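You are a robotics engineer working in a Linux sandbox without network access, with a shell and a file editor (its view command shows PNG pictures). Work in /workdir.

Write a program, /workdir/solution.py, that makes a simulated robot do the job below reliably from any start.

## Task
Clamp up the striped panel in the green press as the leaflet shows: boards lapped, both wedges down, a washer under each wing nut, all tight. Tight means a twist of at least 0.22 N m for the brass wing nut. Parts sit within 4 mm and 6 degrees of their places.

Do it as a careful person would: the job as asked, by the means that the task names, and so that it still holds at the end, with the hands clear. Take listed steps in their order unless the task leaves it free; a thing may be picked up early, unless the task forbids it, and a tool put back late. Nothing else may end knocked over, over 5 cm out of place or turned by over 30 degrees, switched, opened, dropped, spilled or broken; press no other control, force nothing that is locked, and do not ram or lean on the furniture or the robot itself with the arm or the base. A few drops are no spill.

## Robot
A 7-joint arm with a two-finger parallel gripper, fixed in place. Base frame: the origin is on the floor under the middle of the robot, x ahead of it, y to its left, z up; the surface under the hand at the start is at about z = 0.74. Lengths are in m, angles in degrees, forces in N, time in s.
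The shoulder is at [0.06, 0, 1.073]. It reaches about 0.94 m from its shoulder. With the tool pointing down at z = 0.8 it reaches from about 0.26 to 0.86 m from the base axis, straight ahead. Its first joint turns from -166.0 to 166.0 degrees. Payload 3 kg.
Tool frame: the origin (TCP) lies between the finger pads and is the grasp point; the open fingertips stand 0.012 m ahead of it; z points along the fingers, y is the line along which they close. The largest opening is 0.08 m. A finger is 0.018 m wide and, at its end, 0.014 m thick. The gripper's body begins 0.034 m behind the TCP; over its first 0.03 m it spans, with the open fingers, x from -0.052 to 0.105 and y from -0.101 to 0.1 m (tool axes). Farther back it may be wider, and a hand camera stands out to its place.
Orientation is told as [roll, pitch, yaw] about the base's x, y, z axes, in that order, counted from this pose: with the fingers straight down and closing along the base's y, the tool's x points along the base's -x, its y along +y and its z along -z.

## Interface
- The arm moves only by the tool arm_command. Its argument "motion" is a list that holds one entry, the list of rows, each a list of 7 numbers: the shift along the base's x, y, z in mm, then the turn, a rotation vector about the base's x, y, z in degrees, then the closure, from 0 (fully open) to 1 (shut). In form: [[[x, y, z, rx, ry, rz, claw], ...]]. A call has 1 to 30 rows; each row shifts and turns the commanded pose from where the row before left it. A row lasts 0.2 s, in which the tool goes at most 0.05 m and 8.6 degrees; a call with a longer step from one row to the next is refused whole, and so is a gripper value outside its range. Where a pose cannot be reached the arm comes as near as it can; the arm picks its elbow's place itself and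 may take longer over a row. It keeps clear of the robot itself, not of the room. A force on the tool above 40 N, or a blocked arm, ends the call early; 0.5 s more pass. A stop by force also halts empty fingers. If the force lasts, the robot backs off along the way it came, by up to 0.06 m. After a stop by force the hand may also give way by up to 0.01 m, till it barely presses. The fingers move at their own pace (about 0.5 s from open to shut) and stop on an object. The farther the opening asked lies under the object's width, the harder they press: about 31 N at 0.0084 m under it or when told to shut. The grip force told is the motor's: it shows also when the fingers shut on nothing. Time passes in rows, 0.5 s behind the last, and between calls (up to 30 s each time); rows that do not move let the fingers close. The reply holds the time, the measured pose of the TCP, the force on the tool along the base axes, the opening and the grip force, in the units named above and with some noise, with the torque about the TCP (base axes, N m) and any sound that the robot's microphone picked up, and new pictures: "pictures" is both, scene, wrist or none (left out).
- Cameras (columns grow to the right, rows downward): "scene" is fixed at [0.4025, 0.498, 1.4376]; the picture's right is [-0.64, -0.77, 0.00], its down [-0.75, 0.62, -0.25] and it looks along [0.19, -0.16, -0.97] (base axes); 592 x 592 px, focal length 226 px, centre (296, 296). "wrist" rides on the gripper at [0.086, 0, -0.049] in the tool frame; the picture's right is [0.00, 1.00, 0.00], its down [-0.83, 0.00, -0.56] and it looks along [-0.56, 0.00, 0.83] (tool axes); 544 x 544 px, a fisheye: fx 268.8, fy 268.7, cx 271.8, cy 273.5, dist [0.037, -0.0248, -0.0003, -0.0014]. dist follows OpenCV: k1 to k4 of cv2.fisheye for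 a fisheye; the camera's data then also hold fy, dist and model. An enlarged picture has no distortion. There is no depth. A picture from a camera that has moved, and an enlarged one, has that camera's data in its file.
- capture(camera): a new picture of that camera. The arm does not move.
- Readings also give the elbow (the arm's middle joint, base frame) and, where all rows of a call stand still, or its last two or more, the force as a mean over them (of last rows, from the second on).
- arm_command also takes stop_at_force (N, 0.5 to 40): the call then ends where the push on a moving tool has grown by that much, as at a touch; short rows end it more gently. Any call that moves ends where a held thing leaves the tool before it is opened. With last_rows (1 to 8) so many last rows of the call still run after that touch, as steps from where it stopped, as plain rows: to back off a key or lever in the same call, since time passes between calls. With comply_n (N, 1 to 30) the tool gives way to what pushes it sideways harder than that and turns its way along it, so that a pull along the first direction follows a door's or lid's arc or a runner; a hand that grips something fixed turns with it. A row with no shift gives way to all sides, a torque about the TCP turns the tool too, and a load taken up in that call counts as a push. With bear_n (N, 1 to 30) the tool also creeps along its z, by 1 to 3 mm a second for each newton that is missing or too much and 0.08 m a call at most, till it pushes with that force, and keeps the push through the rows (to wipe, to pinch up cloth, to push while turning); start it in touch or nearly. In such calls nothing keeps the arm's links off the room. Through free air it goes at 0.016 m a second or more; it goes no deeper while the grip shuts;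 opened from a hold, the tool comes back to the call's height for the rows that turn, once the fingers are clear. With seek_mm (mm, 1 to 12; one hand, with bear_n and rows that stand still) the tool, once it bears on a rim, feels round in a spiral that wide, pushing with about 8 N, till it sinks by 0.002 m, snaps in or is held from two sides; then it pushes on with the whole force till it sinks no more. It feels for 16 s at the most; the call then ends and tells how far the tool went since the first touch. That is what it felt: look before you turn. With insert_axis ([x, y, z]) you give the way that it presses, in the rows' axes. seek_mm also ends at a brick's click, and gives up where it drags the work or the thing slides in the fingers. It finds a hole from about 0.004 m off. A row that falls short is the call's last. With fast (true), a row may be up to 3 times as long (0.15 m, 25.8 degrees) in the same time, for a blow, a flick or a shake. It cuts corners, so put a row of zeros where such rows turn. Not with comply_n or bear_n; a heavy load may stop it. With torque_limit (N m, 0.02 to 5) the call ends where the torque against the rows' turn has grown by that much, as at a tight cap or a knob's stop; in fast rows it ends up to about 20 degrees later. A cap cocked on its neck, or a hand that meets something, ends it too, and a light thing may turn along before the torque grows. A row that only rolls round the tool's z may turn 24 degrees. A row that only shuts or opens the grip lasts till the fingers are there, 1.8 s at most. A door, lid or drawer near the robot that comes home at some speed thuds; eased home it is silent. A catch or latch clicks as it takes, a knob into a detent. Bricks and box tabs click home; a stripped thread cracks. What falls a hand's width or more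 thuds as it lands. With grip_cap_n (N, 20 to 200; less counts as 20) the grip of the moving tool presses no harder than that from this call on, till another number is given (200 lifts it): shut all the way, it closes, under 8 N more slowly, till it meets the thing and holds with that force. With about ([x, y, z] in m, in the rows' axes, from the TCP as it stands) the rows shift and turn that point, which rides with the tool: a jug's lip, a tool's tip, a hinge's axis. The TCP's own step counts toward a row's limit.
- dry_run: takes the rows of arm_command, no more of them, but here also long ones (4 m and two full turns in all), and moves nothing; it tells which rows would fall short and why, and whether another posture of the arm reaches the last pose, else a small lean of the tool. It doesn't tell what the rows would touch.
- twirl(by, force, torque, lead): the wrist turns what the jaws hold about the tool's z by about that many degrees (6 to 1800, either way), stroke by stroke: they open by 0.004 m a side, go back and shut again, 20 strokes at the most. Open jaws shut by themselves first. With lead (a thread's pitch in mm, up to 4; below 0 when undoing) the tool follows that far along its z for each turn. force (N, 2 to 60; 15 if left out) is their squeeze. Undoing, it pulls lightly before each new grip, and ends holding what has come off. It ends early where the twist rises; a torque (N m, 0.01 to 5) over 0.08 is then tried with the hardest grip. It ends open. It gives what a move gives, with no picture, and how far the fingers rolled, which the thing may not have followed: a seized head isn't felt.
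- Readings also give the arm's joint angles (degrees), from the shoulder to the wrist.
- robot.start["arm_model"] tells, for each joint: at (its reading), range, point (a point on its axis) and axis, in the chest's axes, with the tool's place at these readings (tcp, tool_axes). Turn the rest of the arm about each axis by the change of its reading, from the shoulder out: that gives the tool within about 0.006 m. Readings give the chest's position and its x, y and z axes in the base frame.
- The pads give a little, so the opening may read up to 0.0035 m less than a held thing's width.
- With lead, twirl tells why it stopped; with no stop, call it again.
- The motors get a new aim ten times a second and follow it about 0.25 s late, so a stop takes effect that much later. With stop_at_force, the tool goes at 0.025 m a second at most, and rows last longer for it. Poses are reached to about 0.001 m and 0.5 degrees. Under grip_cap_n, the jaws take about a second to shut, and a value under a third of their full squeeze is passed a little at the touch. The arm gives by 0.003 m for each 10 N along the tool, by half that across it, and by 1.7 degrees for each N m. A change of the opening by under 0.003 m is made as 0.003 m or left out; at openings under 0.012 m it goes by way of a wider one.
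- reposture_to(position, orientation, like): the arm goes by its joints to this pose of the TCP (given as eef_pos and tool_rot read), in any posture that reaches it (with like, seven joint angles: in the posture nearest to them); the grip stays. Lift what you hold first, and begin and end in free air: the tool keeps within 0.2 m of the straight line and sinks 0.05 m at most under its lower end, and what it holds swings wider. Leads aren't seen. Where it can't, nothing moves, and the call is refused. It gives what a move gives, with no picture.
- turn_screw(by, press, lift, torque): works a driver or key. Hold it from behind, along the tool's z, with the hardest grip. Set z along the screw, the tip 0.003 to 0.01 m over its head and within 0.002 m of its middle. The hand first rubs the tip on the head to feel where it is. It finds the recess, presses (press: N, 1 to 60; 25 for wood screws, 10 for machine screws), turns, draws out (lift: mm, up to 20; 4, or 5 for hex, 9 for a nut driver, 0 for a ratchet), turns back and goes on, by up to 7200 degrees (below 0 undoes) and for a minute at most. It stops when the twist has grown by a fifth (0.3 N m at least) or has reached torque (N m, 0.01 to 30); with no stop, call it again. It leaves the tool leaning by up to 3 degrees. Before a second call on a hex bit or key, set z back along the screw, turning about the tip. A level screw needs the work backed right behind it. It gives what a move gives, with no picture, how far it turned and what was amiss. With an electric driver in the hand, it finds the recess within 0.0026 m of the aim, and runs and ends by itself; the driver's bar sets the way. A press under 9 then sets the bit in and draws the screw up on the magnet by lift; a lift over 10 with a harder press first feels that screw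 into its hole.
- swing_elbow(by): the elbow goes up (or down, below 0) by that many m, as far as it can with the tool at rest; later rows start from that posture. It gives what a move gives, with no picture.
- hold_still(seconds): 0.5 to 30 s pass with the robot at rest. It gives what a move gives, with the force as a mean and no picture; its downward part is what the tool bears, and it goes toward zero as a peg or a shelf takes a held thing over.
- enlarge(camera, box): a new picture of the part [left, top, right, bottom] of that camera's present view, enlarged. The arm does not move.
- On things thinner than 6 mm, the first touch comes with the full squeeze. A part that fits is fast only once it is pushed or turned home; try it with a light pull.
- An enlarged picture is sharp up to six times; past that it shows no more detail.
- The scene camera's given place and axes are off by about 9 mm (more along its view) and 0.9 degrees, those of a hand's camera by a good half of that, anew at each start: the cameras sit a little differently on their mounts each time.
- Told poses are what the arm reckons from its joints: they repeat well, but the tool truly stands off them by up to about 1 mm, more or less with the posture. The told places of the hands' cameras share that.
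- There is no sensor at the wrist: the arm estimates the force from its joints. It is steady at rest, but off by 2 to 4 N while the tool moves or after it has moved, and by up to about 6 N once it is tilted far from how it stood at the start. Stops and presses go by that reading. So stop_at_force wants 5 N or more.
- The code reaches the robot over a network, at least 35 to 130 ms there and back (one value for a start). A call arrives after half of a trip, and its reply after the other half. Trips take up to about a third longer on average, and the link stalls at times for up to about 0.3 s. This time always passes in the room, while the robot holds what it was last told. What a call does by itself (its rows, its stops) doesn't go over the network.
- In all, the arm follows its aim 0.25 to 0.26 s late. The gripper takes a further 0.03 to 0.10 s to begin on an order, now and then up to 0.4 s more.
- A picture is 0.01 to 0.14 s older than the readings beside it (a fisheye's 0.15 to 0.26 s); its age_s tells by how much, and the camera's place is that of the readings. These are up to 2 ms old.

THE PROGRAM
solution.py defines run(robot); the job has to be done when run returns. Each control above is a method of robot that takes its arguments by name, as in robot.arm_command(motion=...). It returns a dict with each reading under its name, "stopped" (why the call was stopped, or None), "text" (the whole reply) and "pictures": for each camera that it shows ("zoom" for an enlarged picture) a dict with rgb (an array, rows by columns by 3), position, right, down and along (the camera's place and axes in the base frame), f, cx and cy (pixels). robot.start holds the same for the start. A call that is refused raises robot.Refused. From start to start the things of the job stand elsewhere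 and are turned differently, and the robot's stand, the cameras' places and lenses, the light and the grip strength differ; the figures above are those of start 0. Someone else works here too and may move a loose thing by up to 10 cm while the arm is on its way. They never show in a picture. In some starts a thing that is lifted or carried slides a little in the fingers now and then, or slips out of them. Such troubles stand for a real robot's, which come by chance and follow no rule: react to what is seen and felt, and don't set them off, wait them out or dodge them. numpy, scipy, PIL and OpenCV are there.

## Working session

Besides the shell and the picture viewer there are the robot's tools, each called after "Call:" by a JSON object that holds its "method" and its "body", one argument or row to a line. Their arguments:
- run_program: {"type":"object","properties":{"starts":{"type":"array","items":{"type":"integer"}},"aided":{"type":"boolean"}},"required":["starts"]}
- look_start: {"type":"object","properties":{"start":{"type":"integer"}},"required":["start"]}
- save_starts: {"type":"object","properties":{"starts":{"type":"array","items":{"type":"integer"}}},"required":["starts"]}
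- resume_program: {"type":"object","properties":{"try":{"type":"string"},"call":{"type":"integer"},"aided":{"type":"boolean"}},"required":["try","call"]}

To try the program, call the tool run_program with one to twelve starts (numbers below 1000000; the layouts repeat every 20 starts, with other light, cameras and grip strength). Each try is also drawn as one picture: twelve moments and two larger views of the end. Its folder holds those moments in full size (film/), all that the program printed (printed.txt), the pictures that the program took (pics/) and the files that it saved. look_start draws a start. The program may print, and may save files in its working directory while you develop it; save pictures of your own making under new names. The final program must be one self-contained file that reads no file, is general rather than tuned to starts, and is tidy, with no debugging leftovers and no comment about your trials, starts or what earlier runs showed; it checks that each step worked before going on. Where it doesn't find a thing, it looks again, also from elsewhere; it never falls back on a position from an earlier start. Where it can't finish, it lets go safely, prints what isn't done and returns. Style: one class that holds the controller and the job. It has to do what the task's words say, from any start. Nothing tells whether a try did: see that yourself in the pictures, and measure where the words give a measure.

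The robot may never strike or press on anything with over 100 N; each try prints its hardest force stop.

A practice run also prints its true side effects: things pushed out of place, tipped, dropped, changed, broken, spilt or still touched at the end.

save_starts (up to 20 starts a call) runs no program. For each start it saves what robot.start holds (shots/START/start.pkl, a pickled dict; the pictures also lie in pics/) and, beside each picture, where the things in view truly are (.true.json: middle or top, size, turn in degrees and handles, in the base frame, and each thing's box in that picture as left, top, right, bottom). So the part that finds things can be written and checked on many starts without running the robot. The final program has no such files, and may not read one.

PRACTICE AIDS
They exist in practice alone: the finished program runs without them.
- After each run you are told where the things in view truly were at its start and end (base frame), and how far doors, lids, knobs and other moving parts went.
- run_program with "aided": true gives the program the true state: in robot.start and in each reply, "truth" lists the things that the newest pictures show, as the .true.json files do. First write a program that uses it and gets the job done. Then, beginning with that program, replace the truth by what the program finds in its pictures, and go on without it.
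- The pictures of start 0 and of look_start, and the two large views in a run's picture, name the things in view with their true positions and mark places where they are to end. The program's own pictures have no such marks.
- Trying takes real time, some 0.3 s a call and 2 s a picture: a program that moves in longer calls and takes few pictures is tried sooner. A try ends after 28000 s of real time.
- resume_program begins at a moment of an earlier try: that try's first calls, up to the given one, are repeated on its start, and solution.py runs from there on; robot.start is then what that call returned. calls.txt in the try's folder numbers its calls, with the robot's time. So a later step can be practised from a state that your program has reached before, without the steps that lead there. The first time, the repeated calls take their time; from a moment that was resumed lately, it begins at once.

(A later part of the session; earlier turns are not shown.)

```bash
cd /workdir && cat src/g_handle.py
```

```text
    # ------------------------------------------------------------ planning

    def obstacles(self, without=None):
        return [part for part in self.furniture + self.fixed + self.loose if part is not without]

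    def reaches(self, tool):
        """Whether the arm comes to a pose and to one before it, with reach to spare and its wrist clear."""
        for back in (APPROACH, 0):
            joints = self.joints_for(along_tool(tool, -back))
            if joints is None or joints[3] < 37 or abs(joints[4]) > 115 or not -190 < joints[6] < 100:
                return False
            links = [thing("flange", along_tool(tool, -back)),
                     thing("wrist", pose(apply(self.chest, arm_frames(self.arm, joints)[0][5])))]
            if (min(map(lowest, links)) < BENCH_Z + 0.015
                    or any(gap_between(*pair, 0.01) < 0.01 for pair in product(links, self.obstacles()))):
                return False
        return True

    def pick_option(self, part, at, grip):
        """The slack of each finger and the risk of taking a part at a pose by a grip, or None.

        Fingers that do not close along a washer's bar may catch it and turn the mat.
        """
        if lean_of(at @ grip.pose) > MOST_LEAN:
            return None
        obstacles = self.obstacles(without=part)
        at = shifted(at, UP * sunk_by(thing(part.kind, at), obstacles))
        tool, gaps = at @ grip.pose, {}
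        for slack in (5 * MM, 3.2 * MM, 2 * MM):
            gaps[slack] = min(slack, hand_gap(tool, grip.width + 2 * slack, [*obstacles, thing(part.kind, at)]))
            if gaps[slack] > 0.7 * slack:
                break
        slack = max(gaps, key=lambda slack: round(gaps[slack], 4))
        if gaps[slack] < 0.5 * MM:
            return None
        gap = min(gaps[slack], hand_gap(tool, grip.width, obstacles),
                  hand_gap(along_tool(tool, -0.012), grip.width + 2 * slack, obstacles))
        if gap < 0.5 * MM or not self.reaches(tool):
            return None
        shunned = sum(np.abs(tool - failed).max() < 0.02 for failed in self.failed_picks)
        stretch = max(0.0, 46 - self.joints_for(tool)[3]) / 3
        askew = any(bar.kind == "washer bar" and distance(bar, thing(part.kind, at)) < 0.012
                    and abs(bar.pose[:3, 0] @ tool[:3, 1]) < 0.9 for bar in obstacles)
        return slack, lean_of(tool) / 30 + max(0.0, 3 - gap / MM) + stretch + 4 * askew + SHUNNED * shunned

    def release_height(self, part, tool, width, most):
        """How far over a pose the hand must let go of a part to touch nothing, or None."""
        obstacles = self.obstacles(without=part)

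        def clear(rise):
            return all(hand_gap(shifted(tool, UP * rise), width + extra, obstacles, HAND_MARGIN) >= HAND_MARGIN
                       for extra in (2 * RELEASE_SLACK, 0))

        rises = np.arange(0, most + 0.1 * MM, 0.5 * MM)
        first = 0 if clear(0) else bisect_left(rises, True, key=clear) if clear(most) else None
        if first is None or first == len(rises) or not self.reaches(shifted(tool, UP * rises[first])):
            return None
        return rises[first]

    def landing(self, part, grip, goals, most_drop, budget=np.inf, known=None):
        """The best of some (goal, cost) pairs, given cheapest first, to bring a gripped part to, or None."""
        best, known = None, {} if known is None else known
        for goal, cost in islice(goals, 48):
            if cost >= budget:
                break
            tool = goal @ grip.pose
            key = tuple(tool.round(4).ravel())
            if key not in known:
                known[key] = self.release_height(part, tool, grip.width, most_drop)
            if known[key] is not None and cost + known[key] / (5 * MM) < budget:
                budget = cost + known[key] / (5 * MM)
                best = SimpleNamespace(part=part, grip=grip, goal=goal, drop=known[key], cost=budget)
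        return best

    def plan(self, part, grips, goals_for, most_drop):
        """The cheapest way to take a part and to bring it to one of the goals for that grip, or None."""
        best, least, known = None, np.inf, {}
        for grip in sorted(grips, key=lambda grip: grip.cost):
            option = grip.cost < least and self.pick_option(part, part.pose, grip)
            if option:
                slack, risk = option
                plan = self.landing(part, grip, goals_for(grip), most_drop, least - grip.cost - risk, known)
                if plan:
                    plan.slack, plan.risk, plan.cost = slack, risk, plan.cost + grip.cost + risk
                    best, least = plan, plan.cost
        return best

    def plan_for_press(self, part, place):
        """Brings a part to its place with the camera looking ahead, or with a nut, ready for a half turn."""
        goals = [self.press.pose @ seat for seat in place.seats]
        facing = self.facing
        if part.kind == "nut":
            facing = heading(goals[0][:3, 3]) + STROKE_END + 180

        def goals_for(grip):
            return cheapest_first((goal, abs(wrapped(heading(-(goal @ grip.pose)[:3, 0]) - facing)) / 120)
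                                  for goal in goals)

        return self.plan(part, [grip for grip in GRIPS[part.kind] if grip.exact], goals_for, place.most_drop)

    def room_on(self, mat, part):
        """A function that tells how far points on a mat are from its edges and from other things."""
        step, corner = 4 * MM, SHAPES["mat"].points.max(0)[:2]

        def cells(points):
            return ((apply(inverse(mat.pose), points)[..., :2] + corner) / step + 1).astype(np.int32)

        free = np.pad(np.ones((2 * corner[::-1] / step).astype(int), np.uint8), 1)
        for other in self.obstacles(without=part):
            if other.kind != "mat":
                cv2.fillConvexPoly(free, cv2.convexHull(cells(apply(other.pose, other.shape.points))), 0)
        room = cv2.distanceTransform(free, cv2.DIST_L2, 3) * step
        return lambda points: sample(room, cells(points), 0)

    def goals_aside(self, part):
        """A function that gives (goal, cost) pairs on the mats for a grip.

        The part is stood upright where an exact grip can take it; failing that it is only moved to
        where it can be stood upright.
        """
        rooms = [(apply(mat.pose, lattice((105, 150, 0), 15)), heading(mat.pose[:3, 0]), self.room_on(mat, part))
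                 for mat in self.mats]
        outline, known = part.shape.skin[::1 + len(part.shape.skin) // 60], {}
        exact = [grip for grip in GRIPS[part.kind] if grip.exact]
        righting = [grip for grip in GRIPS[part.kind]
                    if lean_of(part.pose @ grip.pose) <= MOST_LEAN and ways_to_stand(part.kind, grip)]

        def spots_for(attitude, cost):
            for (spots, mat_yaw, room), tool_yaw in product(rooms, range(0, 360, 90)):
                turned = turn(UP, mat_yaw + tool_yaw) @ attitude
                gaps = room(spots[:, None] + outline @ turned.T).min(1)
                costs = (np.maximum(0.06 - gaps, 0) / 0.02 + np.abs(np.hypot(*spots.T[:2]) - 0.55) / 0.1
                         + np.linalg.norm(spots - part.pose[:3, 3], axis=1) / 0.3 + np.where(gaps < 0.008, np.inf, 0))
                costs += SHUNNED * sum(np.linalg.norm(spots - tried, axis=1) < 0.05 for tried in self.spots_tried)
                for _ in range(5):
                    spot = spots[costs.argmin()]
                    twist = abs(wrapped(mat_yaw + tool_yaw - heading(spot) - 30)) / 180
                    if costs.min() < np.inf:
                        yield resting(part.kind, spot, turned, MAT_Z).pose, cost + costs.min() + twist
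                    costs[np.linalg.norm(spots - spot, axis=1) < 0.04] = np.inf

        def handy(goal):
            key = tuple(goal.round(3).ravel())
            if key not in known:
                known[key] = any(self.pick_option(part, settled(part.kind, goal, MAT_Z).pose, grip)
                                 for grip in (exact if goal[2, 2] > UPRIGHT else righting))
            return known[key]

        def goals_for(grip):
            goals = []
            for attitude, cost in ways_to_stand(part.kind, grip) or [(part.pose[:3, :3], ONLY_MOVED)]:
                tool_yaw = lean_and_yaw(pose(rotation=attitude) @ grip.pose)[1]
                goals += spots_for(turn(UP, -tool_yaw) @ attitude, cost)
            return (pair for pair in cheapest_first(goals) if handy(pair[0]))

        return goals_for

    def pushes(self, part, swerves):
        """The pushes that the shut fingers have room for, and the part too if it swerves by so much (mm).

        A part that stands on its head is pushed at its top, to tip it over.
        """
        def has_room(frame, left):
            places = [thing(part.kind, shifted(frame, left * swerve * MM)) for swerve in swerves]
            return any(all(gap_between(place, other) > -1.5 * MM for other in obstacles) for place in places)

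        obstacles, middle, lengths = self.obstacles(without=part), part.pose[:3, 3], (0.02, 0.035, 0.05, 0.07, 0.1)
        top = apply(part.pose, part.shape.points)[:, 2].max()
        levels = [level for level in (BENCH_Z, MAT_Z, lowest(part)) if level < top - 3.5 * MM]
        leans = spins(unit(np.cross(middle, UP)), (0, 15, 35) if np.hypot(*middle[:2]) > 0.6 else (0, -20))
        if gap_between(part, self.press, 0.05) < 0.05:
            leans += spins(self.press.pose[:3, 1] * np.sign(apply(inverse(self.press.pose), middle)[0]), (28, 45))
        angles = [*heading(long_axis(part)) + np.arange(0, 360, 90 if is_long(part) else 45),
                  *self.facing + np.arange(0, 360, 90)]
        if part.kind in ("nut", "wedge") and part.pose[2, 2] < -0.9:
            levels, lengths = [top - 0.01], [0.7 * (top - lowest(part))]
            angles = heading(part.pose[:3, 1]) + np.array([0, 180])
        for length, angle in product(lengths, angles):
            way, left, _ = turn(UP, angle).T
            moved = [shifted(part.pose, way * length * share) for share in (0.3, 0.6, 1)]
            goal = settled(part.kind, moved[-1], height_under(middle + way * length, self.mats + self.fixed)).pose
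            if (apply(inverse(self.bench), goal[:3, 3])[1] < BENCH_FRONT + 0.02 + 0.2 * length
                    or not all(has_room(frame, left) for frame in [*moved, goal])):
                continue
            for side, lean, level, twist in product((0, 4 * MM, -4 * MM), leans, levels, (90, -90, 0, 180)):
                start = shifted(behind(part, way, lean @ tool_axes(angle + twist), level), side * left)
                path = [shifted(start, way * step) for step in np.linspace(0, length + 4 * MM, 4)]
                if all(hand_gap(tool, 0, obstacles) > MM and self.reaches(tool) for tool in path):
                    yield SimpleNamespace(part=part, start=start, end=path[-1], goal=goal)
                    break

    def plan_push(self, parts):
        """The shortest push that brings one of some parts to where it can be taken, or None."""
        return next((push for part in parts for push in self.pushes(part, [0])
                     if any(self.pick_option(part, push.goal, grip) for grip in GRIPS[part.kind])), None)

    def plan_sweep(self, parts):
        """The push that takes one of some parts farthest out from beside the press and the leaflet, or None."""
        def gain(push):
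            rear = apply(self.bench, (0, 0.04, 0))
            return np.linalg.norm(push.goal[:3, 3] - rear) - np.linalg.norm(push.part.pose[:3, 3] - rear)

        return max((push for part in parts if gap_between(part, self.press, 0.06) < 0.06
                    for push in self.pushes(part, range(-9, 10, 3)) if gain(push) > 0), key=gain, default=None)

    # ------------------------------------------------------------ handling

    def lower(self, target, force=8):
        """Goes to a pose, the last stretch slowly; tells whether it got there without a touch."""
        way = target[:3, 3] - self.tool[:3, 3]
        near = shifted(target, -unit(way) * min(np.linalg.norm(way), 0.012))
        rows = rows_between(self.tool, near, 4.5) + rows_between(near, target, 2.5)
        return self.command(rows, stop_at_force=force)

    def look_at(self, part, margin=0.01, ahead=0.03):
        """A picture of a part, or of as much of it as is not farther ahead of the fingers than this."""
        points = apply(inverse(self.tool) @ part.pose, part.shape.skin)
        points = points[points[:, 0] > min(-ahead, points[:, 0].max() - 0.06)]
        return self.look(apply(self.tool, points + margin * unit(points - points.mean(0))))

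    def take_on(self, part):
        """Takes a part off the loose ones, so that it is sought anew after a mishap."""
        self.loose.remove(part)
        self.wanted = part

    def see_again(self, part):
        """Makes sure that a loose part is still there, and corrects its pose."""
        self.take_on(part)
        fit(part, [self.look_at(part)], self.obstacles(), reach=2.5, doubt=STAYED)
        if part.support < 0.35 or part.end_support < 0.25:
            raise Mishap(f"the {part.kind} is no longer where it was")

    def pick(self, plan):
        part, grip = plan.part, plan.grip
        self.failed_picks.append(part.pose @ grip.pose)
        self.set_opening(grip.width + 2 * plan.slack)
        self.travel(along_tool(part.pose @ grip.pose, -APPROACH), rest=2)
        self.see_again(part)
        tool = part.pose @ grip.pose
        self.move(along_tool(tool, -0.028), stride=15)
        if not self.lower(tool) or np.linalg.norm((self.tool - tool)[:3, 3]) > 2 * MM:
            raise Mishap(f"the fingers did not get round the {part.kind}")
        self.set_opening(grip.width - 3 * MM)
        self.set_opening(0)
        if not -4.5 * MM < self.opening - grip.width < 2 * MM:
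            raise Mishap(f"the fingers did not close on the {part.kind}")
        self.failed_picks.pop()
        part.taken_as = shifted(inverse(grip.pose), (inverse(self.tool) @ tool)[:3, 3] * (1, 0, 1))
        if not self.move(shifted(self.tool, 0.015 * UP), stride=5, stop_at_force=12):
            raise Mishap(f"the {part.kind} did not come up")
        part.grip, part.in_hand, self.held = grip, part.taken_as, part

    def see_in_hand(self):
        """Finds how the held part sits in the fingers, which square it but may let it slide.

        Between two pictures the hand comes down a little, so that only the part keeps its place in them.
        """
        part, views = self.held, []
        for step in (None, SIDESTEP):
            if step is not None:
                self.move(self.tool @ pose(step), stride=6, rest=2)
            if self.opening < 2.5 * MM:
                raise Mishap(f"the {part.kind} has slipped out of the fingers")
            views.append(self.look_at(thing(part.kind, self.tool @ part.taken_as), 0.014, 0.09))
        view = views[1]
        view.layers += views[0].layers
        part.pose = view.tool @ part.taken_as
        twists = spins((0, 1, 0), range(-24, 25, 3)) + spins(UP, (NUT_FLATS, -NUT_FLATS)) * (part.kind == "nut")
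        doubts = spread((2, 0.3, 0.35), (0.3, 1.5, 0.3)), spread((4, 0.3, 4), (0.3, 5, 0.3))
        stayed = relocate(part, view, (), view.tool, twists, (12, 0, 9), doubts)
        if part.support < 0.2:
            raise Mishap(f"the {part.kind} does not sit well in the fingers")
        part.in_hand = inverse(view.tool) @ part.pose
        if not stayed:
            part.taken_as = part.in_hand

    def let_go(self):
        width, self.held = self.held.grip.width, None
        self.set_opening(width + 2 * RELEASE_SLACK)
        self.move(along_tool(self.tool, -APPROACH), stride=12, rest=2)

    def lay_aside(self, plan):
        """Sets the held part down on a mat, and sees how it has come to lie."""
        part = self.held
        self.spots_tried.append(plan.goal[:3, 3])
        self.travel(shifted(plan.goal, UP * 0.04) @ plan.grip.pose, rest=2)
        with suppress(Mishap):
            self.see_in_hand()
        target = plan.goal @ inverse(part.in_hand)
        drop = self.release_height(part, target, part.grip.width, plan.drop + 4 * MM)
        self.lower(shifted(plan.goal, UP * plan.drop) @ plan.grip.pose if drop is None
                   else shifted(target, UP * drop))
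        self.let_go()
        part.pose, self.wanted = plan.goal, None
        self.find_again(part, stayed=True)

    def push(self, plan):
        """Pushes a part along the bench, and sees how it has come to lie."""
        part = plan.part
        self.set_opening(0)
        self.travel(along_tool(plan.start, -APPROACH), rest=2)
        self.see_again(part)
        if not self.lower(plan.start):
            raise Mishap(f"the fingers did not get behind the {part.kind}")
        self.move(plan.end, stride=4, stop_at_force=12)
        self.move(shifted(self.tool, 3 * MM * unit((plan.start - plan.end)[:3, 3])))
        part.pose, self.wanted = plan.goal, None
        self.find_again(part, stayed=True)

    def plan_aside(self, parts):
        """The best way to lay one of some parts aside, or None."""
        plans = []
        for part in reversed(parts):
            if all(plan.cost > ONLY_MOVED for plan in plans):
                most_drop = RIGHTS_ITSELF[family_of(part.kind)][1]
                plans += filter(None, [self.plan(part, GRIPS[part.kind], self.goals_aside(part), most_drop)])
        return min(plans, key=lambda plan: plan.cost, default=None)

    def make_handy(self, parts):
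        """None of these parts can be taken as its place needs it: moves one of them, or what hems it in."""
        plan = self.plan_aside(parts)
        push = None if plan and plan.risk < SHUNNED else self.plan_push(parts)
        if not (plan or push):
            plan = self.plan_aside([other for other in self.loose if other not in parts
                                    and any(gap_between(part, other, 0.03) < 0.03 for part in parts)])
            push = None if plan else self.plan_sweep(parts)
        if push:
            self.push(push)
        elif plan:
            self.pick(plan)
            self.lay_aside(plan)
        else:
            self.take_on(parts[0])
            raise Impasse(f"there is no way to take the {parts[0].kind}")

    def fetch(self, place):
        """Takes a part for a place; returns the seat that its grip suits."""
        for _ in range(7):
            self.lift_elbow()
            parts = self.parts_for(place)
            if not parts:
                raise Impasse(f"no {place.kind} was found")
            parts = list(filter(self.on_press, parts)) or parts
            plans = []
            for part in parts:
                if all(plan.risk > 0.8 for plan in plans):
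                    plans += filter(None, [self.plan_for_press(part, place)])
            if plans:
                plan = min(plans, key=lambda plan: plan.cost)
                self.pick(plan)
                return inverse(self.press.pose) @ plan.goal
            if self.stock_is_fresh:
                self.make_handy(parts)
            else:
                self.take_stock()
        raise Mishap(f"the {place.kind} does not come to lie as it is needed")

    def free_hand(self):
        """After a mishap: sets down what is still held, opens the fingers and draws back."""
        self.command([STILL] * 2)
        part = self.held
        if part:
            part.pose = self.tool @ part.in_hand
        if part and self.opening > 2.5 * MM:
            self.move(shifted(self.tool, 0.02 * UP), stride=6)
            plan = self.landing(part, part.grip, self.goals_aside(part)(part.grip), 0.02)
            if plan is None:
                raise Mishap(f"there is no room to set the {part.kind} down")
            self.lay_aside(plan)
        else:
            self.held = None
            if self.claw == 1 and self.opening > 2.5 * MM:
                self.set_opening(self.opening + 0.008)
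            self.move(along_tool(self.tool, -APPROACH), stride=12)

    def recover(self):
        self.free_hand()
        self.set_opening(FULL_OPENING)
        self.find_press_again()
        part, self.wanted = self.wanted, None
        if part:
            self.find_again(part, stayed=self.on_press(part))

    def persist(self, what, action, *arguments):
        """Does something, and tries anew after a mishap."""
        mishaps = []
        while len(mishaps) < MOST_MISHAPS and mishaps.count(Impasse) < MOST_IMPASSES:
            try:
                if mishaps:
                    self.recover()
                return action(*arguments)
            except Mishap as mishap:
                print(f"A try with the {what} failed: {mishap}.")
                mishaps.append(type(mishap))
        raise Mishap(f"every try with the {what} failed")

    def install(self, place, put, secure=None):
        """Fetches a part and puts it in its place, unless a try that seemed to fail has left it there."""
        def attempt():
            part = next((part for part, seat in product(self.loose, place.seats)
                         if part.kind == place.kind and sits_at(part, self.press.pose @ seat)), None)
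            if part:
                self.take_on(part)
            else:
                part = put(self.fetch(place), place.most_drop)
            if secure:
                secure(part)
            return self.count_in(part)

        return self.persist(place.kind, attempt)

    # ------------------------------------------------------------ putting parts in

    def hand_at(self, x, y, z):
        """The tool's pose at a point of the press (mm), the fingers closing along the press."""
        return pose(apply(self.press.pose, np.array([x, y, z]) * MM),
                    tool_axes(self.facing))

    def hover(self, seat):
        """Holds the part just over its seat; returns the tool's pose that would put it there."""
        part, rise = self.held, 0.0

        def tool_over_seat(height):
            return self.press.pose @ shifted(seat, UP * height) @ inverse(part.in_hand)

        def check_press():
            part.pose = self.tool @ part.in_hand
            view = self.look(apply(self.tool, block((-30, 75), (-60, 60), (5, 50)) * MM))
            if not self.follow_press(view, [part]):
                raise Mishap("the press is no longer where it was")

        while min(gap_between(self.carried(tool_over_seat(rise))[-1], other) for other in self.fixed) < 3 * MM:
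            rise += MM
        self.travel(tool_over_seat(rise + 0.03), rest=2)
        check_press()
        for _ in range(3):
            before = part.in_hand
            self.move(tool_over_seat(rise + 0.012) @ pose(-SIDESTEP), stride=6, rest=2)
            check_press()
            self.see_in_hand()
            if angle_between(before[:3, 2], part.in_hand[:3, 2]) < 4:
                break
        self.move(tool_over_seat(rise + 0.006), tool_over_seat(rise), stride=6, rest=1)
        self.settle(tool_over_seat(rise), 0.25 * MM)
        return tool_over_seat(0)

    def insert(self, seat, most_drop, force=8, short=2 * MM):
        """Lowers the held part toward its seat, as far as the hand has room. If it sticks, tries beside that."""
        part = self.held
        for aside in FEELERS:
            seated = self.hover(shifted(seat, (seat @ inverse(part.in_hand))[:3, :2] @ aside))
            drop = self.release_height(part, seated, part.grip.width, most_drop + 4 * MM)
            if drop is None:
                raise Mishap(f"the {part.kind} has slid too far in the fingers")
            self.lower(shifted(seated, UP * drop), force)
            if self.tool[2, 3] < seated[2, 3] + drop + short:
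                return
            self.move(shifted(self.tool, 0.01 * UP), stride=5)
        raise Mishap(f"the {part.kind} did not go in")

    def see_placed(self, part, seat):
        """Finds a part that was let go near its seat; tells whether it sits there."""
        part.pose = self.press.pose @ seat
        view = self.look(apply(self.tool, block((-60, 90), (-80, 80), (45, 80)) * MM))
        self.follow_press(view, [part])
        part.pose = self.press.pose @ seat
        relocate(part, view, self.fixed, part.pose, spins(UP, np.linspace(-3, 3, 9)), (6, 0, 0),
                 [spread((2, 0.7, 0.7), 1)] * 2)
        return part.support > 0.28 and sits_at(part, self.press.pose @ seat)

    def count_in(self, part):
        part.seat, self.wanted = inverse(self.press.pose) @ part.pose, None
        self.placed.append(part)
        self.spots_tried, self.stock_is_fresh = [], False
        return part

    def put(self, seat, most_drop):
        part = self.held
        self.insert(seat, most_drop)
        self.let_go()
        if not self.see_placed(part, seat):
            part.pose = self.press.pose @ seat
            raise Mishap(f"the {part.kind} does not sit in its place")
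        return part
```

```bash
cd /workdir && cat src/e_arm.py
```

```text
# ---------------------------------------------------------------- the controller and the job

class PanelClamper:
    def __init__(self, robot):
        self.robot = robot
        self.reading = robot.start
        self.claw = 0.0
        self.arm = {key: np.array(value, float) for key, value in robot.start["arm_model"].items()}
        self.arm["axis"] = unit(self.arm["axis"])
        self.arm["tool"] = pose(self.arm["tcp"],
                                Rotation.from_matrix(self.arm["tool_axes"].T).as_matrix())
        self.chest = pose(robot.start["chest position"], np.array(robot.start["chest axes"]).T)
        self.lens = robot.start["pictures"]["wrist"]
        self.told_mount = inverse(self.tool) @ camera_pose(self.lens)
        self.mount = self.told_mount
        self.press = None
        self.bench = None
        self.furniture = []
        self.placed = []
        self.loose = []
        self.stock_is_fresh = False
        self.wanted = None
        self.held = None
        self.failed_picks = []
        self.spots_tried = []
        self.false_patches = []

    # ------------------------------------------------------------ moving

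    @property
    def tool(self):
        tilt = Rotation.from_euler("xyz", self.reading["tool_rot"], degrees=True).as_matrix()
        return pose(self.reading["eef_pos"], tilt @ FINGERS_DOWN)

    @property
    def opening(self):
        return self.reading["gripper_width"]

    def joints_for(self, target):
        return solve_joints(self.arm, inverse(self.chest) @ target)

    def command(self, rows, **options):
        """Runs rows of shifts (mm) and turns (degrees); tells whether all of them ran."""
        rows = [[*map(float, row), self.claw] for row in rows]
        for first in range(0, len(rows), 30):
            try:
                self.reading = self.robot.arm_command(motion=[rows[first:first + 30]], **options)
            except self.robot.Refused as refusal:
                raise Mishap(f"a move was refused: {refusal}") from refusal
            if self.reading["stopped"] or "out of reach" in self.reading["text"]:
                return False
        return True

    def move(self, *targets, stride=40, rest=0, **options):
        """Goes straight from pose to pose, by stride mm a row, and rests for some rows."""
        rows, start = [], self.tool
        for target in targets:
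            rows += rows_between(start, target, stride)
            start = target
        return self.command(rows + [STILL] * rest, **options)

    def settle(self, target, tolerance):
        """Comes to a pose finely. The arm ignores steps under 1 mm, so it goes by way of a lift."""
        for _ in range(3):
            if np.linalg.norm(self.tool[:3, 3] - target[:3, 3]) < tolerance:
                return
            self.move(shifted(target, 3 * MM * UP))
            self.move(target, rest=1)

    def set_opening(self, opening):
        self.claw = float(np.clip(1 - opening / FULL_OPENING, 0, 1))
        self.command([STILL] * 2)

    def carried(self, tool):
        """The hand and what it holds, were the tool at this pose."""
        load = [thing(self.held.kind, tool @ self.held.in_hand)] if self.held else []
        return hand_parts(tool, self.opening, "body") + load

    def leeway(self, tool):
        """How far the wrist, the hand and its load are from tall things."""
        tall = [part for part in self.furniture if part.kind in ("wall", "wall lamp", "leaflet")]
        moving = [thing("wrist", along_tool(tool, -0.21)), *self.carried(tool)]
        return min((gap_between(*pair, 0.03) for pair in product(moving, tall)), default=0.03)

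    def in_reach(self, tool):
        """A pose in the air, moved as far away from the robot as the arm needs."""
        outward = 0.01 * unit(tool[:3, 3] * (1, 1, 0))
        return next((shifted(tool, outward * step) for step in range(20)
                     if self.joints_for(shifted(tool, outward * (step - 1))) is not None), tool)

    def route(self, target, short_cut):
        """Stops up in the air on the way to a pose; by the middle of the bench where a straight way is not clear."""
        ends = [self.in_reach(shifted(end, UP * max(0.0, CRUISE_Z - min(map(lowest, self.carried(end))))))
                for end in (self.tool, target)]
        way, needed = poses_between(*ends, 40), 0.8 * min(map(self.leeway, ends))
        if short_cut and all(self.leeway(step) >= needed and self.joints_for(step) is not None for step in way):
            return ends
        lane = [way[0], way[len(way) // 2], way[-1]]
        if self.bench is not None:
            lane = [pose(apply(self.bench, np.clip(apply(inverse(self.bench), stop[:3, 3]), *LANE)), stop[:3, :3])
                    for stop in lane]
        return [ends[0], *map(self.in_reach, lane), ends[1]]

    def travel(self, target, rest=0):
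        """Goes up, over everything on the bench, and down to a pose."""
        for short_cut in (True, False):
            if self.move(*self.route(target, short_cut), target, rest=rest):
                return
            if self.reading["stopped"]:
                raise Mishap(f"the arm was stopped on its way: {self.reading['stopped']}")
            self.lift_elbow(tolerance=0)
        raise OutOfReach("the arm did not reach its goal")

    def lift_elbow(self, tolerance=12):
        """The elbow wanders sideways over long moves; this brings it back over the arm."""
        joints = self.joints_for(self.tool)
        if joints is not None and abs(joints[4] - self.reading["joint angles"][4]) < tolerance:
            return
        place = self.tool[:2, 3] * np.clip(1, *np.array([0.4, 0.62]) / np.linalg.norm(self.tool[:2, 3]))
        high = pose((*place, max(self.tool[2, 3], CRUISE_Z + 0.06)), tool_axes(lean_and_yaw(self.tool)[1]))
        joints = self.joints_for(high)
        if not self.move(*self.route(high, short_cut=True), high) and not self.reading["stopped"]:
            self.move(high, stride=15)
        if joints is not None and self.tool[2, 3] > CRUISE_Z:
            with suppress(self.robot.Refused):
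                self.reading = self.robot.reposture_to(
                    position=high[:3, 3].tolist(), orientation=[0, 0, heading(-high[:3, 0])], like=joints.tolist())

    # ------------------------------------------------------------ looking

    def look(self, points):
        """An enlarged picture of the wrist camera that spans these points."""
        where = picture_pixels(self.lens, apply(inverse(self.tool @ self.mount), points))
        middle = np.clip((where.min(0) + where.max(0)) / 2, 90, 454)
        half = np.clip((where.max(0) - where.min(0)) / 2, 45, None)
        box = np.clip([*(middle - half), *(middle + half)], 40, 504).astype(int).tolist()
        picture = self.robot.enlarge(camera="wrist", box=box)["pictures"]["zoom"]
        tool = camera_pose(picture) @ inverse(self.told_mount)
        return make_view(picture, tool, self.mount, self.opening)

    def bring_camera(self, eye, yaw, pitches=(0, -10, -20)):
        """Brings the camera to a place, or as near to it as the arm reaches."""
        for shift in sorted(lattice((240, 240, 0), 20), key=np.linalg.norm):
            for pitch in pitches:
                axes = tool_axes(yaw, pitch)
                target = pose(eye + shift - axes @ self.mount[:3, 3], axes)
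                if (0.33 < np.linalg.norm(target[:2, 3]) < 0.9 and self.leeway(target) > 0.025
                        and self.joints_for(target) is not None):
                    self.travel(target, rest=2)
                    return
        raise OutOfReach("a viewpoint is out of reach")

    def look_round(self, centre, points, yaw, offsets, pitches=(0, -10, -20)):
        """Pictures of points from several places, given as offsets (ahead, left, up) from a centre."""
        views = []
        for offset in offsets:
            self.bring_camera(centre + turn(UP, yaw) @ offset, yaw, pitches)
            views.append(self.look(points))
        return views

    def spot_press(self):
        """The rough pose of the press, from the first pictures or from a look round."""
        rough = green_base(self.robot.start["pictures"].values(), (0, 0), 0.9)
        for azimuth in (0, 45, -45, 90, -90):
            if rough is None:
                self.bring_camera(turn(UP, azimuth) @ (0.35, 0, 0) + (BENCH_Z + 0.38) * UP, azimuth, (20, 0))
                rough = green_base(self.robot.capture(camera="wrist")["pictures"].values(), (0, 0), 0.9)
        if rough is None:
            raise Mishap("the green press was not found")
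        return rough

    def find_press(self):
        """Finds the press, and from it and the fingers how the camera truly sits on the hand."""
        rough = self.spot_press()
        for height in (0.28, 0.32, 0.25):
            centre, yaw = rough[:3, 3], heading(rough[:3, 1])
            frame = apply(rough, block((-185, 185), (-125, 125), (0, 60)) * MM)
            views = self.look_round(centre, frame, yaw, [(-0.06, 0, height + 0.06)], (20, 10, 0))
            self.lift_elbow()
            closer = green_base(self.robot.capture(camera="wrist")["pictures"].values(), centre[:2], 0.3)
            rough = rough if closer is None else closer
            views += self.look_round(centre, frame, yaw, [(-0.15, 0.12, height), (-0.15, -0.12, height)])
            views += self.look_round(centre, frame, yaw + 90, [(-0.19, 0, height - 0.02)])
            self.travel(pose(apply(rough, (0, -0.04, 0.055)), tool_axes(yaw)), rest=2)
            views.append(self.look(apply(self.tool, block((0, 9), (-65, 65), (0, 60)) * MM)))
            press, mount = calibrate(rough, views, self.mount)
            if press.support > 0.55 and abs(lowest(press) - BENCH_Z) < 2.5 * MM:
                break
        if press.support < 0.55:
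            raise Mishap("the press does not look as it should")
        self.press, self.mount = press, mount
        self.bench = pose((*press.pose[:2, 3], BENCH_Z), turn(UP, self.facing - 90))
        self.furniture = [thing("wall", self.bench @ pose(rotation=spin) @ pose((BENCH_HALF_LENGTH, 0, 0)))
                          for spin in spins(UP, (0, 180))] + [thing("wall lamp", self.bench)]

    @property
    def facing(self):
        """The heading across the press, away from the robot."""
        away = heading(self.press.pose[:3, 3])
        return away + wrapped(heading(self.press.pose[:3, 1]) - away, 180)

    def shift_press(self, seen):
        """Moves the press, and what is in it, along the bench to where it was seen."""
        change = inverse(self.press.pose) @ seen.pose
        self.press.pose = self.press.pose @ pose(change[:3, 3] * (1, 1, 0), turn(UP, heading(change[:3, 0])))
        for part in self.placed:
            part.pose = self.press.pose @ part.seat

    def follow_press(self, view, others=(), reach=2.5, doubt=spread((1, 1, 0.25), (0.02, 0.02, 0.15))):
        """Corrects the press's place by a view, which also makes up for the arm's error in this posture."""
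        others, seen = [*self.placed, *others], thing("press", self.press.pose)
        fit(seen, [view], others, reach=reach, doubt=doubt, play=EXACT)
        if seen.support < 0.5:
            moved, = search([thing("press", self.press.pose)], [view], lattice((9, 9, 0), 1), 1, others)
            fit(moved, [view], others, reach=reach, doubt=doubt, play=EXACT)
            seen = moved if moved.support > seen.support + 0.15 else seen
        if seen.support > 0.3:
            self.shift_press(seen)
        return seen.support > 0.3

    def find_press_again(self):
        centre = self.press.pose[:3, 3]
        frame = apply(self.press.pose, block((-230, 230), (-170, 170), (0, 60)) * MM)
        view, = self.look_round(centre, frame, self.facing, [(-0.12, 0, 0.32)])
        wide = dict(reach=6, doubt=spread((8, 8, 0.25), (0.02, 0.02, 2)))
        if not self.follow_press(view, **wide):
            guesses = [thing("press", self.press.pose @ pose(rotation=spin))
                       for spin in spins(UP, range(-30, 31, 2))]
            self.shift_press(search(guesses, [view], lattice((110, 110, 0), 5), 5, others=())[0])
            self.follow_press(view, **wide)
```

```bash
cd /workdir && cat src/c_motion.py
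```

```text
# ---------------------------------------------------------------- paths

CRUISE_Z = BENCH_Z + 0.11
LANE = (-0.36, -0.07, 0), (0.36, -0.03, 1)
APPROACH = 0.045
MOST_LEAN = 60
RELEASE_SLACK = 3 * MM
HAND_MARGIN = 2.2 * MM
SIDESTEP = np.array([5, 3, 8]) * MM
FEELERS = np.array([(0, 0), (0, 0), (1.1, 0), (-1.1, 0), (0, 1), (0, -1)]) * MM
STILL = np.zeros(6)


class Mishap(Exception):
    """A step did not go as planned."""


class OutOfReach(Mishap):
    """The arm cannot come to a pose."""


class Impasse(Mishap):
    """A part is not found, or cannot be taken."""


def lean_of(tool):
    return angle_between(tool[:3, 2], -UP)


def lean_and_yaw(frame):
    """A tool pose as a lean from the vertical, then a yaw that the wrist reaches without wrapping."""
    lean = rotation_between(-UP, frame[:3, 2])
    middle = heading(frame[:3, 3]) + 45
    yaw = middle + wrapped(heading(-lean.T @ frame[:3, 0]) - middle)
    return turn(UP, -yaw) @ Rotation.from_matrix(lean).as_rotvec(degrees=True), yaw


def poses_between(start, end, stride):
    """The poses of a straight move, a row apart. A last row of 3 mm lands the arm within about 0.2 mm."""
    (lean, yaw), (end_lean, end_yaw) = lean_and_yaw(start), lean_and_yaw(end)
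    shift = end[:3, 3] - start[:3, 3]
    length = np.linalg.norm(shift) / MM
    angle = abs(end_yaw - yaw) + np.linalg.norm(end_lean - lean)
    if length < 0.05 and angle < 0.05:
        return [start]
    tail = 3 / length if length > 6 and stride > 3 else 0
    rows = int(np.ceil(max(length * (1 - tail) / stride, angle / 8)))
    shares = np.unique([*np.linspace(0, 1 - tail, rows + 1), 1])
    axes = [turn(UP, yaw + (end_yaw - yaw) * share) @ turn(lean + (end_lean - lean) * share, 1) @ FINGERS_DOWN
            for share in np.minimum(shares / (1 - tail), 1)]
    return [pose(start[:3, 3] + shift * share, rotation) for share, rotation in zip(shares, axes)]


def rows_between(start, end, stride):
    way = poses_between(start, end, stride)
    return [np.r_[(after - before)[:3, 3] / MM,
                  Rotation.from_matrix(after[:3, :3] @ before[:3, :3].T).as_rotvec(degrees=True)]
            for before, after in zip(way, way[1:])]


def roll_rows(degrees, stride=22.5):
    """Rows that turn the hand about the vertical, clockwise if below 0."""
    count = max(1, int(np.ceil(abs(degrees) / stride)))
    return [(0, 0, 0, 0, 0, degrees / count)] * count


def along_tool(tool, length):
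    return shifted(tool, tool[:3, 2] * length)


def hand_gap(tool, opening, obstacles, most=6 * MM):
    """How far the hand is from the bench and the obstacles, up to a most."""
    hand = hand_parts(tool, opening, "body")
    most = min(most, *(lowest(part) - BENCH_Z for part in hand))
    for part, obstacle in product(hand, obstacles):
        if most > 0:
            most = gap_between(part, obstacle, most)
    return most


# ---------------------------------------------------------------- grips and places

NUT_GRIP = 10.5 * MM
NUT_FLATS = 22.5


def grips(centre, width, yaws, pitches=(0,), shifts=(0,), backs=(0,), sides=(0,), rolls=(0,), cost=0.0,
          exact=True):
    """Tool poses in a part's axes (mm). Only an exact grip will do to put the part into the press.

    Shifts go along the part, the first being the best; backs and sides move the pads off the centre.
    """
    return [SimpleNamespace(
        pose=pose((centre + shift * tool_axes(yaw)[:, 0]) * MM, tool_axes(yaw, pitch) @ turn((1, 0, 0), roll))
        @ pose((side * MM, 0, -back * MM)), width=width * MM, exact=exact,
        cost=cost + abs(pitch) / 30 + abs(roll) / 10 + abs(shift - shifts[0]) / 25 + (back + abs(side)) / 3)
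        for yaw, pitch, shift, back, side, roll in product(yaws, pitches, shifts, backs, sides, rolls)]


def on_corners(kind, rough_grips):
    """Of some grips, those whose pads meet a part on two corners that about face each other, centred there."""
    for grip in rough_grips:
        points = apply(inverse(grip.pose), SHAPES[kind].skin)
        met, covered = points[points[:, 2] < 12.7 * MM], points[points[:, 2] < 10 * MM]
        _, sides, depths = covered[[covered[:, 1].argmin(), covered[:, 1].argmax()]].T
        if np.ptp(met[:, 1]) < np.ptp(sides) + MM and np.ptp(depths) < 0.5 * np.ptp(sides):
            grip.pose, grip.width = grip.pose @ pose((0, sides.mean(), 0)), np.ptp(sides)
            yield grip


def board_grips(kind, middle, width):
    """A board goes into the press held by its upper half. To move it, it may be held in other ways too."""
    top, yaws, pitches = (middle, 0, 14.2), (90, -90), (0, -15, 15, -30, 30)
    shifts = (0, -22, 22, -45, 45, -65, 65, -75, 75)
    askew = grips((0, 0, 0), 0, yaws, pitches[:3], shifts, (4, 7, 9, 11),
                  rolls=(-11, 11, -24, 24, -42, 42), exact=False)
    return (grips(top, width, yaws, shifts=(8, -6, 25))
            + grips(top, width, yaws, pitches, shifts, exact=False)
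            + grips(top, width, yaws, backs=(1.2,), cost=2, exact=False)
            + grips((0, 0, 6), 36.5, yaws, pitches, shifts, (0, 2, 4), cost=0.5, exact=False)
            + grips((0, 0, 0), 13.7, yaws, shifts=shifts, backs=(7,), rolls=(90, -90), exact=False)
            + list(on_corners(kind, askew)))


GRIPS = {
    "caul": grips((0, 0, 12), 22, (0, 180), shifts=(42, 30, 55, 70), backs=(0, 2))
    + grips((0, 0, 12), 22, (0, 180), [20], shifts=(30, 25, 20, 15, 10), backs=(0, 2), cost=0.5)
    + grips((0, 0, 10), 22, (0, 180), (0, -20, 20, -35, 35), (0, *range(-130, 131, 20)), (0, 3), exact=False)
    + grips((0, 0, 0), 16, (0, 180), shifts=(0, -40, 40, -80, 80), backs=(15,), rolls=(90, -90), exact=False),
    "first board": board_grips("first board", -3.1, 29.8),
    "lapped board": board_grips("lapped board", -3.1, 29.8),
    "last board": board_grips("last board", 0, 36),
    "wedge": [grip for width, yaws in ((25.2, (90, -90)), (22, (0, 180))) for grip in
              grips((0, 0, 19), width, yaws, (0, -15, 15), backs=(0, 4, 8))
              + grips((0, 0, 12), width, yaws, range(-135, 136, 5), backs=(3, 7, 10), exact=False)]
    + [grip for height, yaw in product((0, -10, 10, -20, 20), range(0, 360, 90)) for grip in
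       grips((0, 0, height), 22.6 + height / 9 if yaw % 180 else 22, [yaw], (-115, -90, -65, 65, 90, 115),
             backs=(7, 12, 15), rolls=(0, -15, 15), cost=6 + abs(height) / 10, exact=False)]
    + grips((0, 0, 0), 52, range(0, 360, 15), backs=(5, 10), rolls=(90, -90), exact=False),
    "washer": grips((0, 0, 10.8), 24, range(0, 360, 15))
    + [grip for pitch in (-15, -28, 25, 35, 45) for grip in
       grips((0, 0, 9 * np.sin(np.radians(abs(pitch))) - 1.2), 24, range(0, 360, 15), [pitch],
             [np.copysign(6, pitch)], [12], exact=False)],
    "nut": grips(UP * NUT_GRIP / MM, 19.1, (-NUT_FLATS, 180 - NUT_FLATS), backs=(0, 2))
    + grips(UP * NUT_GRIP / MM, 19.1, (NUT_FLATS, 180 + NUT_FLATS, 0, 180), backs=(0, 2), cost=0.3)
    + grips((0, 0, 4), 19.1, (0, 180), range(-45, 46, 15), backs=(3, 6), cost=1, exact=False)
    + grips((0, 0, 10), 40.2, (90, -90), range(-165, 166, 3), backs=(6, 9), sides=(0, -6, 6), exact=False)
    + grips((0, 0, 7), 39.5, (90, -90), range(-165, 166, 5), backs=(9,), sides=(0, -6, 6), cost=6, exact=False)
    + grips((0, 0, 10), 39.3, (70, 110, -70, -110), range(-105, 106, 5), backs=(4, 6), sides=(0, -6, 6), cost=3,
            exact=False),
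}


def order(kind, x, y, z, turns=(0, 180), most_drop=20, walnut=False):
    """A place in the press (mm), the ways that a part may be turned there and how far it may slide in."""
    return SimpleNamespace(kind=kind, walnut=walnut, most_drop=most_drop * MM,
                           seats=[pose(np.array([x, y, z]) * MM, turn(UP, angle)) for angle in turns])


PANEL = [("first board", True), ("lapped board", False), ("lapped board", True),
         ("lapped board", False), ("lapped board", True), ("last board", False)]
FIRST_BOARD_X, BOARD_PITCH, BOARD_GAP = -83.2, 30, 0.7
WEDGE_DOWN = 64.7
THREAD_PITCH = 1.25 * MM
NUT_COCKED, NUT_STARTED, NUT_GAP = 8 * MM, 6.1 * MM, 0.2 * MM
NUT_SWEEP = 0.05
NUT_TORQUES = (0.5, 0.7)
STROKE_END = -45
# From which tilt and height a part that is let go still comes to rest upright.
RIGHTS_ITSELF = {"caul": (46, 30 * MM), "board": (46, 30 * MM), "wedge": (12, 6 * MM), "washer": (20, 6 * MM),
                 "nut": (44, 6 * MM)}
UPRIGHT = 0.67
ONLY_MOVED, SHUNNED = 50, 7
MAT_PLACES = (0.33, -0.33)
SEARCH_ROUNDS = [(MAT_PLACES, 0.34), ((0.4, 0, -0.4), 0.28), ((0.5, 0.2, -0.2, -0.5), 0.24)]
MOST_MISHAPS, MOST_IMPASSES = 10, 3


def cheapest_first(pairs):
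    return sorted(pairs, key=lambda pair: pair[1])


def ways_to_stand(kind, grip):
    """(attitude, cost) pairs in which a gripped part can be let go over a mat so that it ends upright."""
    most_tilt, most_drop = RIGHTS_ITSELF[family_of(kind)]
    axis, ways = unit(np.cross(grip.pose[:3, 2], -UP)), []
    for tilt in np.arange(0, min(lean_of(grip.pose), most_tilt) + 0.1, 2)[::-1]:
        tool = resting(kind, (0, 0), turn(axis, tilt), most_drop).pose @ grip.pose
        if min(map(lowest, hand_parts(tool, grip.width + 2 * RELEASE_SLACK, "body"))) < HAND_MARGIN:
            break
        ways.append((turn(axis, tilt), tilt / 3))
    return ways[-5:]


def behind(part, way, axes, level):
    """The tool's pose with the shut fingers just over a level, ready to push a part along a way."""
    tips = block((-9, 9), (-14.4, 14.4), (-4, 12)) * MM @ axes.T
    corners = part.shape.points @ part.pose[:3, :3].T
    place = part.pose[:3, 3] + way * ((corners @ way).min() - (tips @ way).max() - 4 * MM)
    return pose((*place[:2], level + 2 * MM - tips[:, 2].min()), axes)


def sunk_by(part, supports):
    """How far a thin part seems to lie under the surface that it rests on."""
    depth = height_under(part.pose[:3, 3], supports) - lowest(part) if part.kind == "washer" else 0.0
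    return depth if 0 < depth < 2 * MM else 0.0


def settled(kind, frame, level):
    """A part as it comes to rest on a level: upright if it nearly is, else on the side that is lowest."""
    tops = [(0, 0.83, -0.56), (0, -0.83, -0.56), -UP] if kind == "nut" else [*np.eye(3), *-np.eye(3)]
    top = UP if frame[2, 2] > UPRIGHT else max(tops, key=frame[2, :3].dot)
    return resting(kind, frame[:3, 3], rotation_between(frame[:3, :3] @ top, UP) @ frame[:3, :3], level)


def sits_at(part, goal):
    """Whether a part is upright, in line and close to a goal; wedges and nuts may be higher or lower."""
    off = inverse(goal) @ part.pose
    below, above = {"wedge": (6, 15), "nut": (10, 1.2)}.get(part.kind, (2.5, 2.5))
    in_line = part.kind in ("washer", "nut") or abs(wrapped(heading(off[:3, 0]), 180)) < 5
    return (np.linalg.norm(off[:2, 3]) < 4 * MM and -below < off[2, 3] / MM < above
            and angle_between(off[:3, 2], UP) < 5 and in_line)
```

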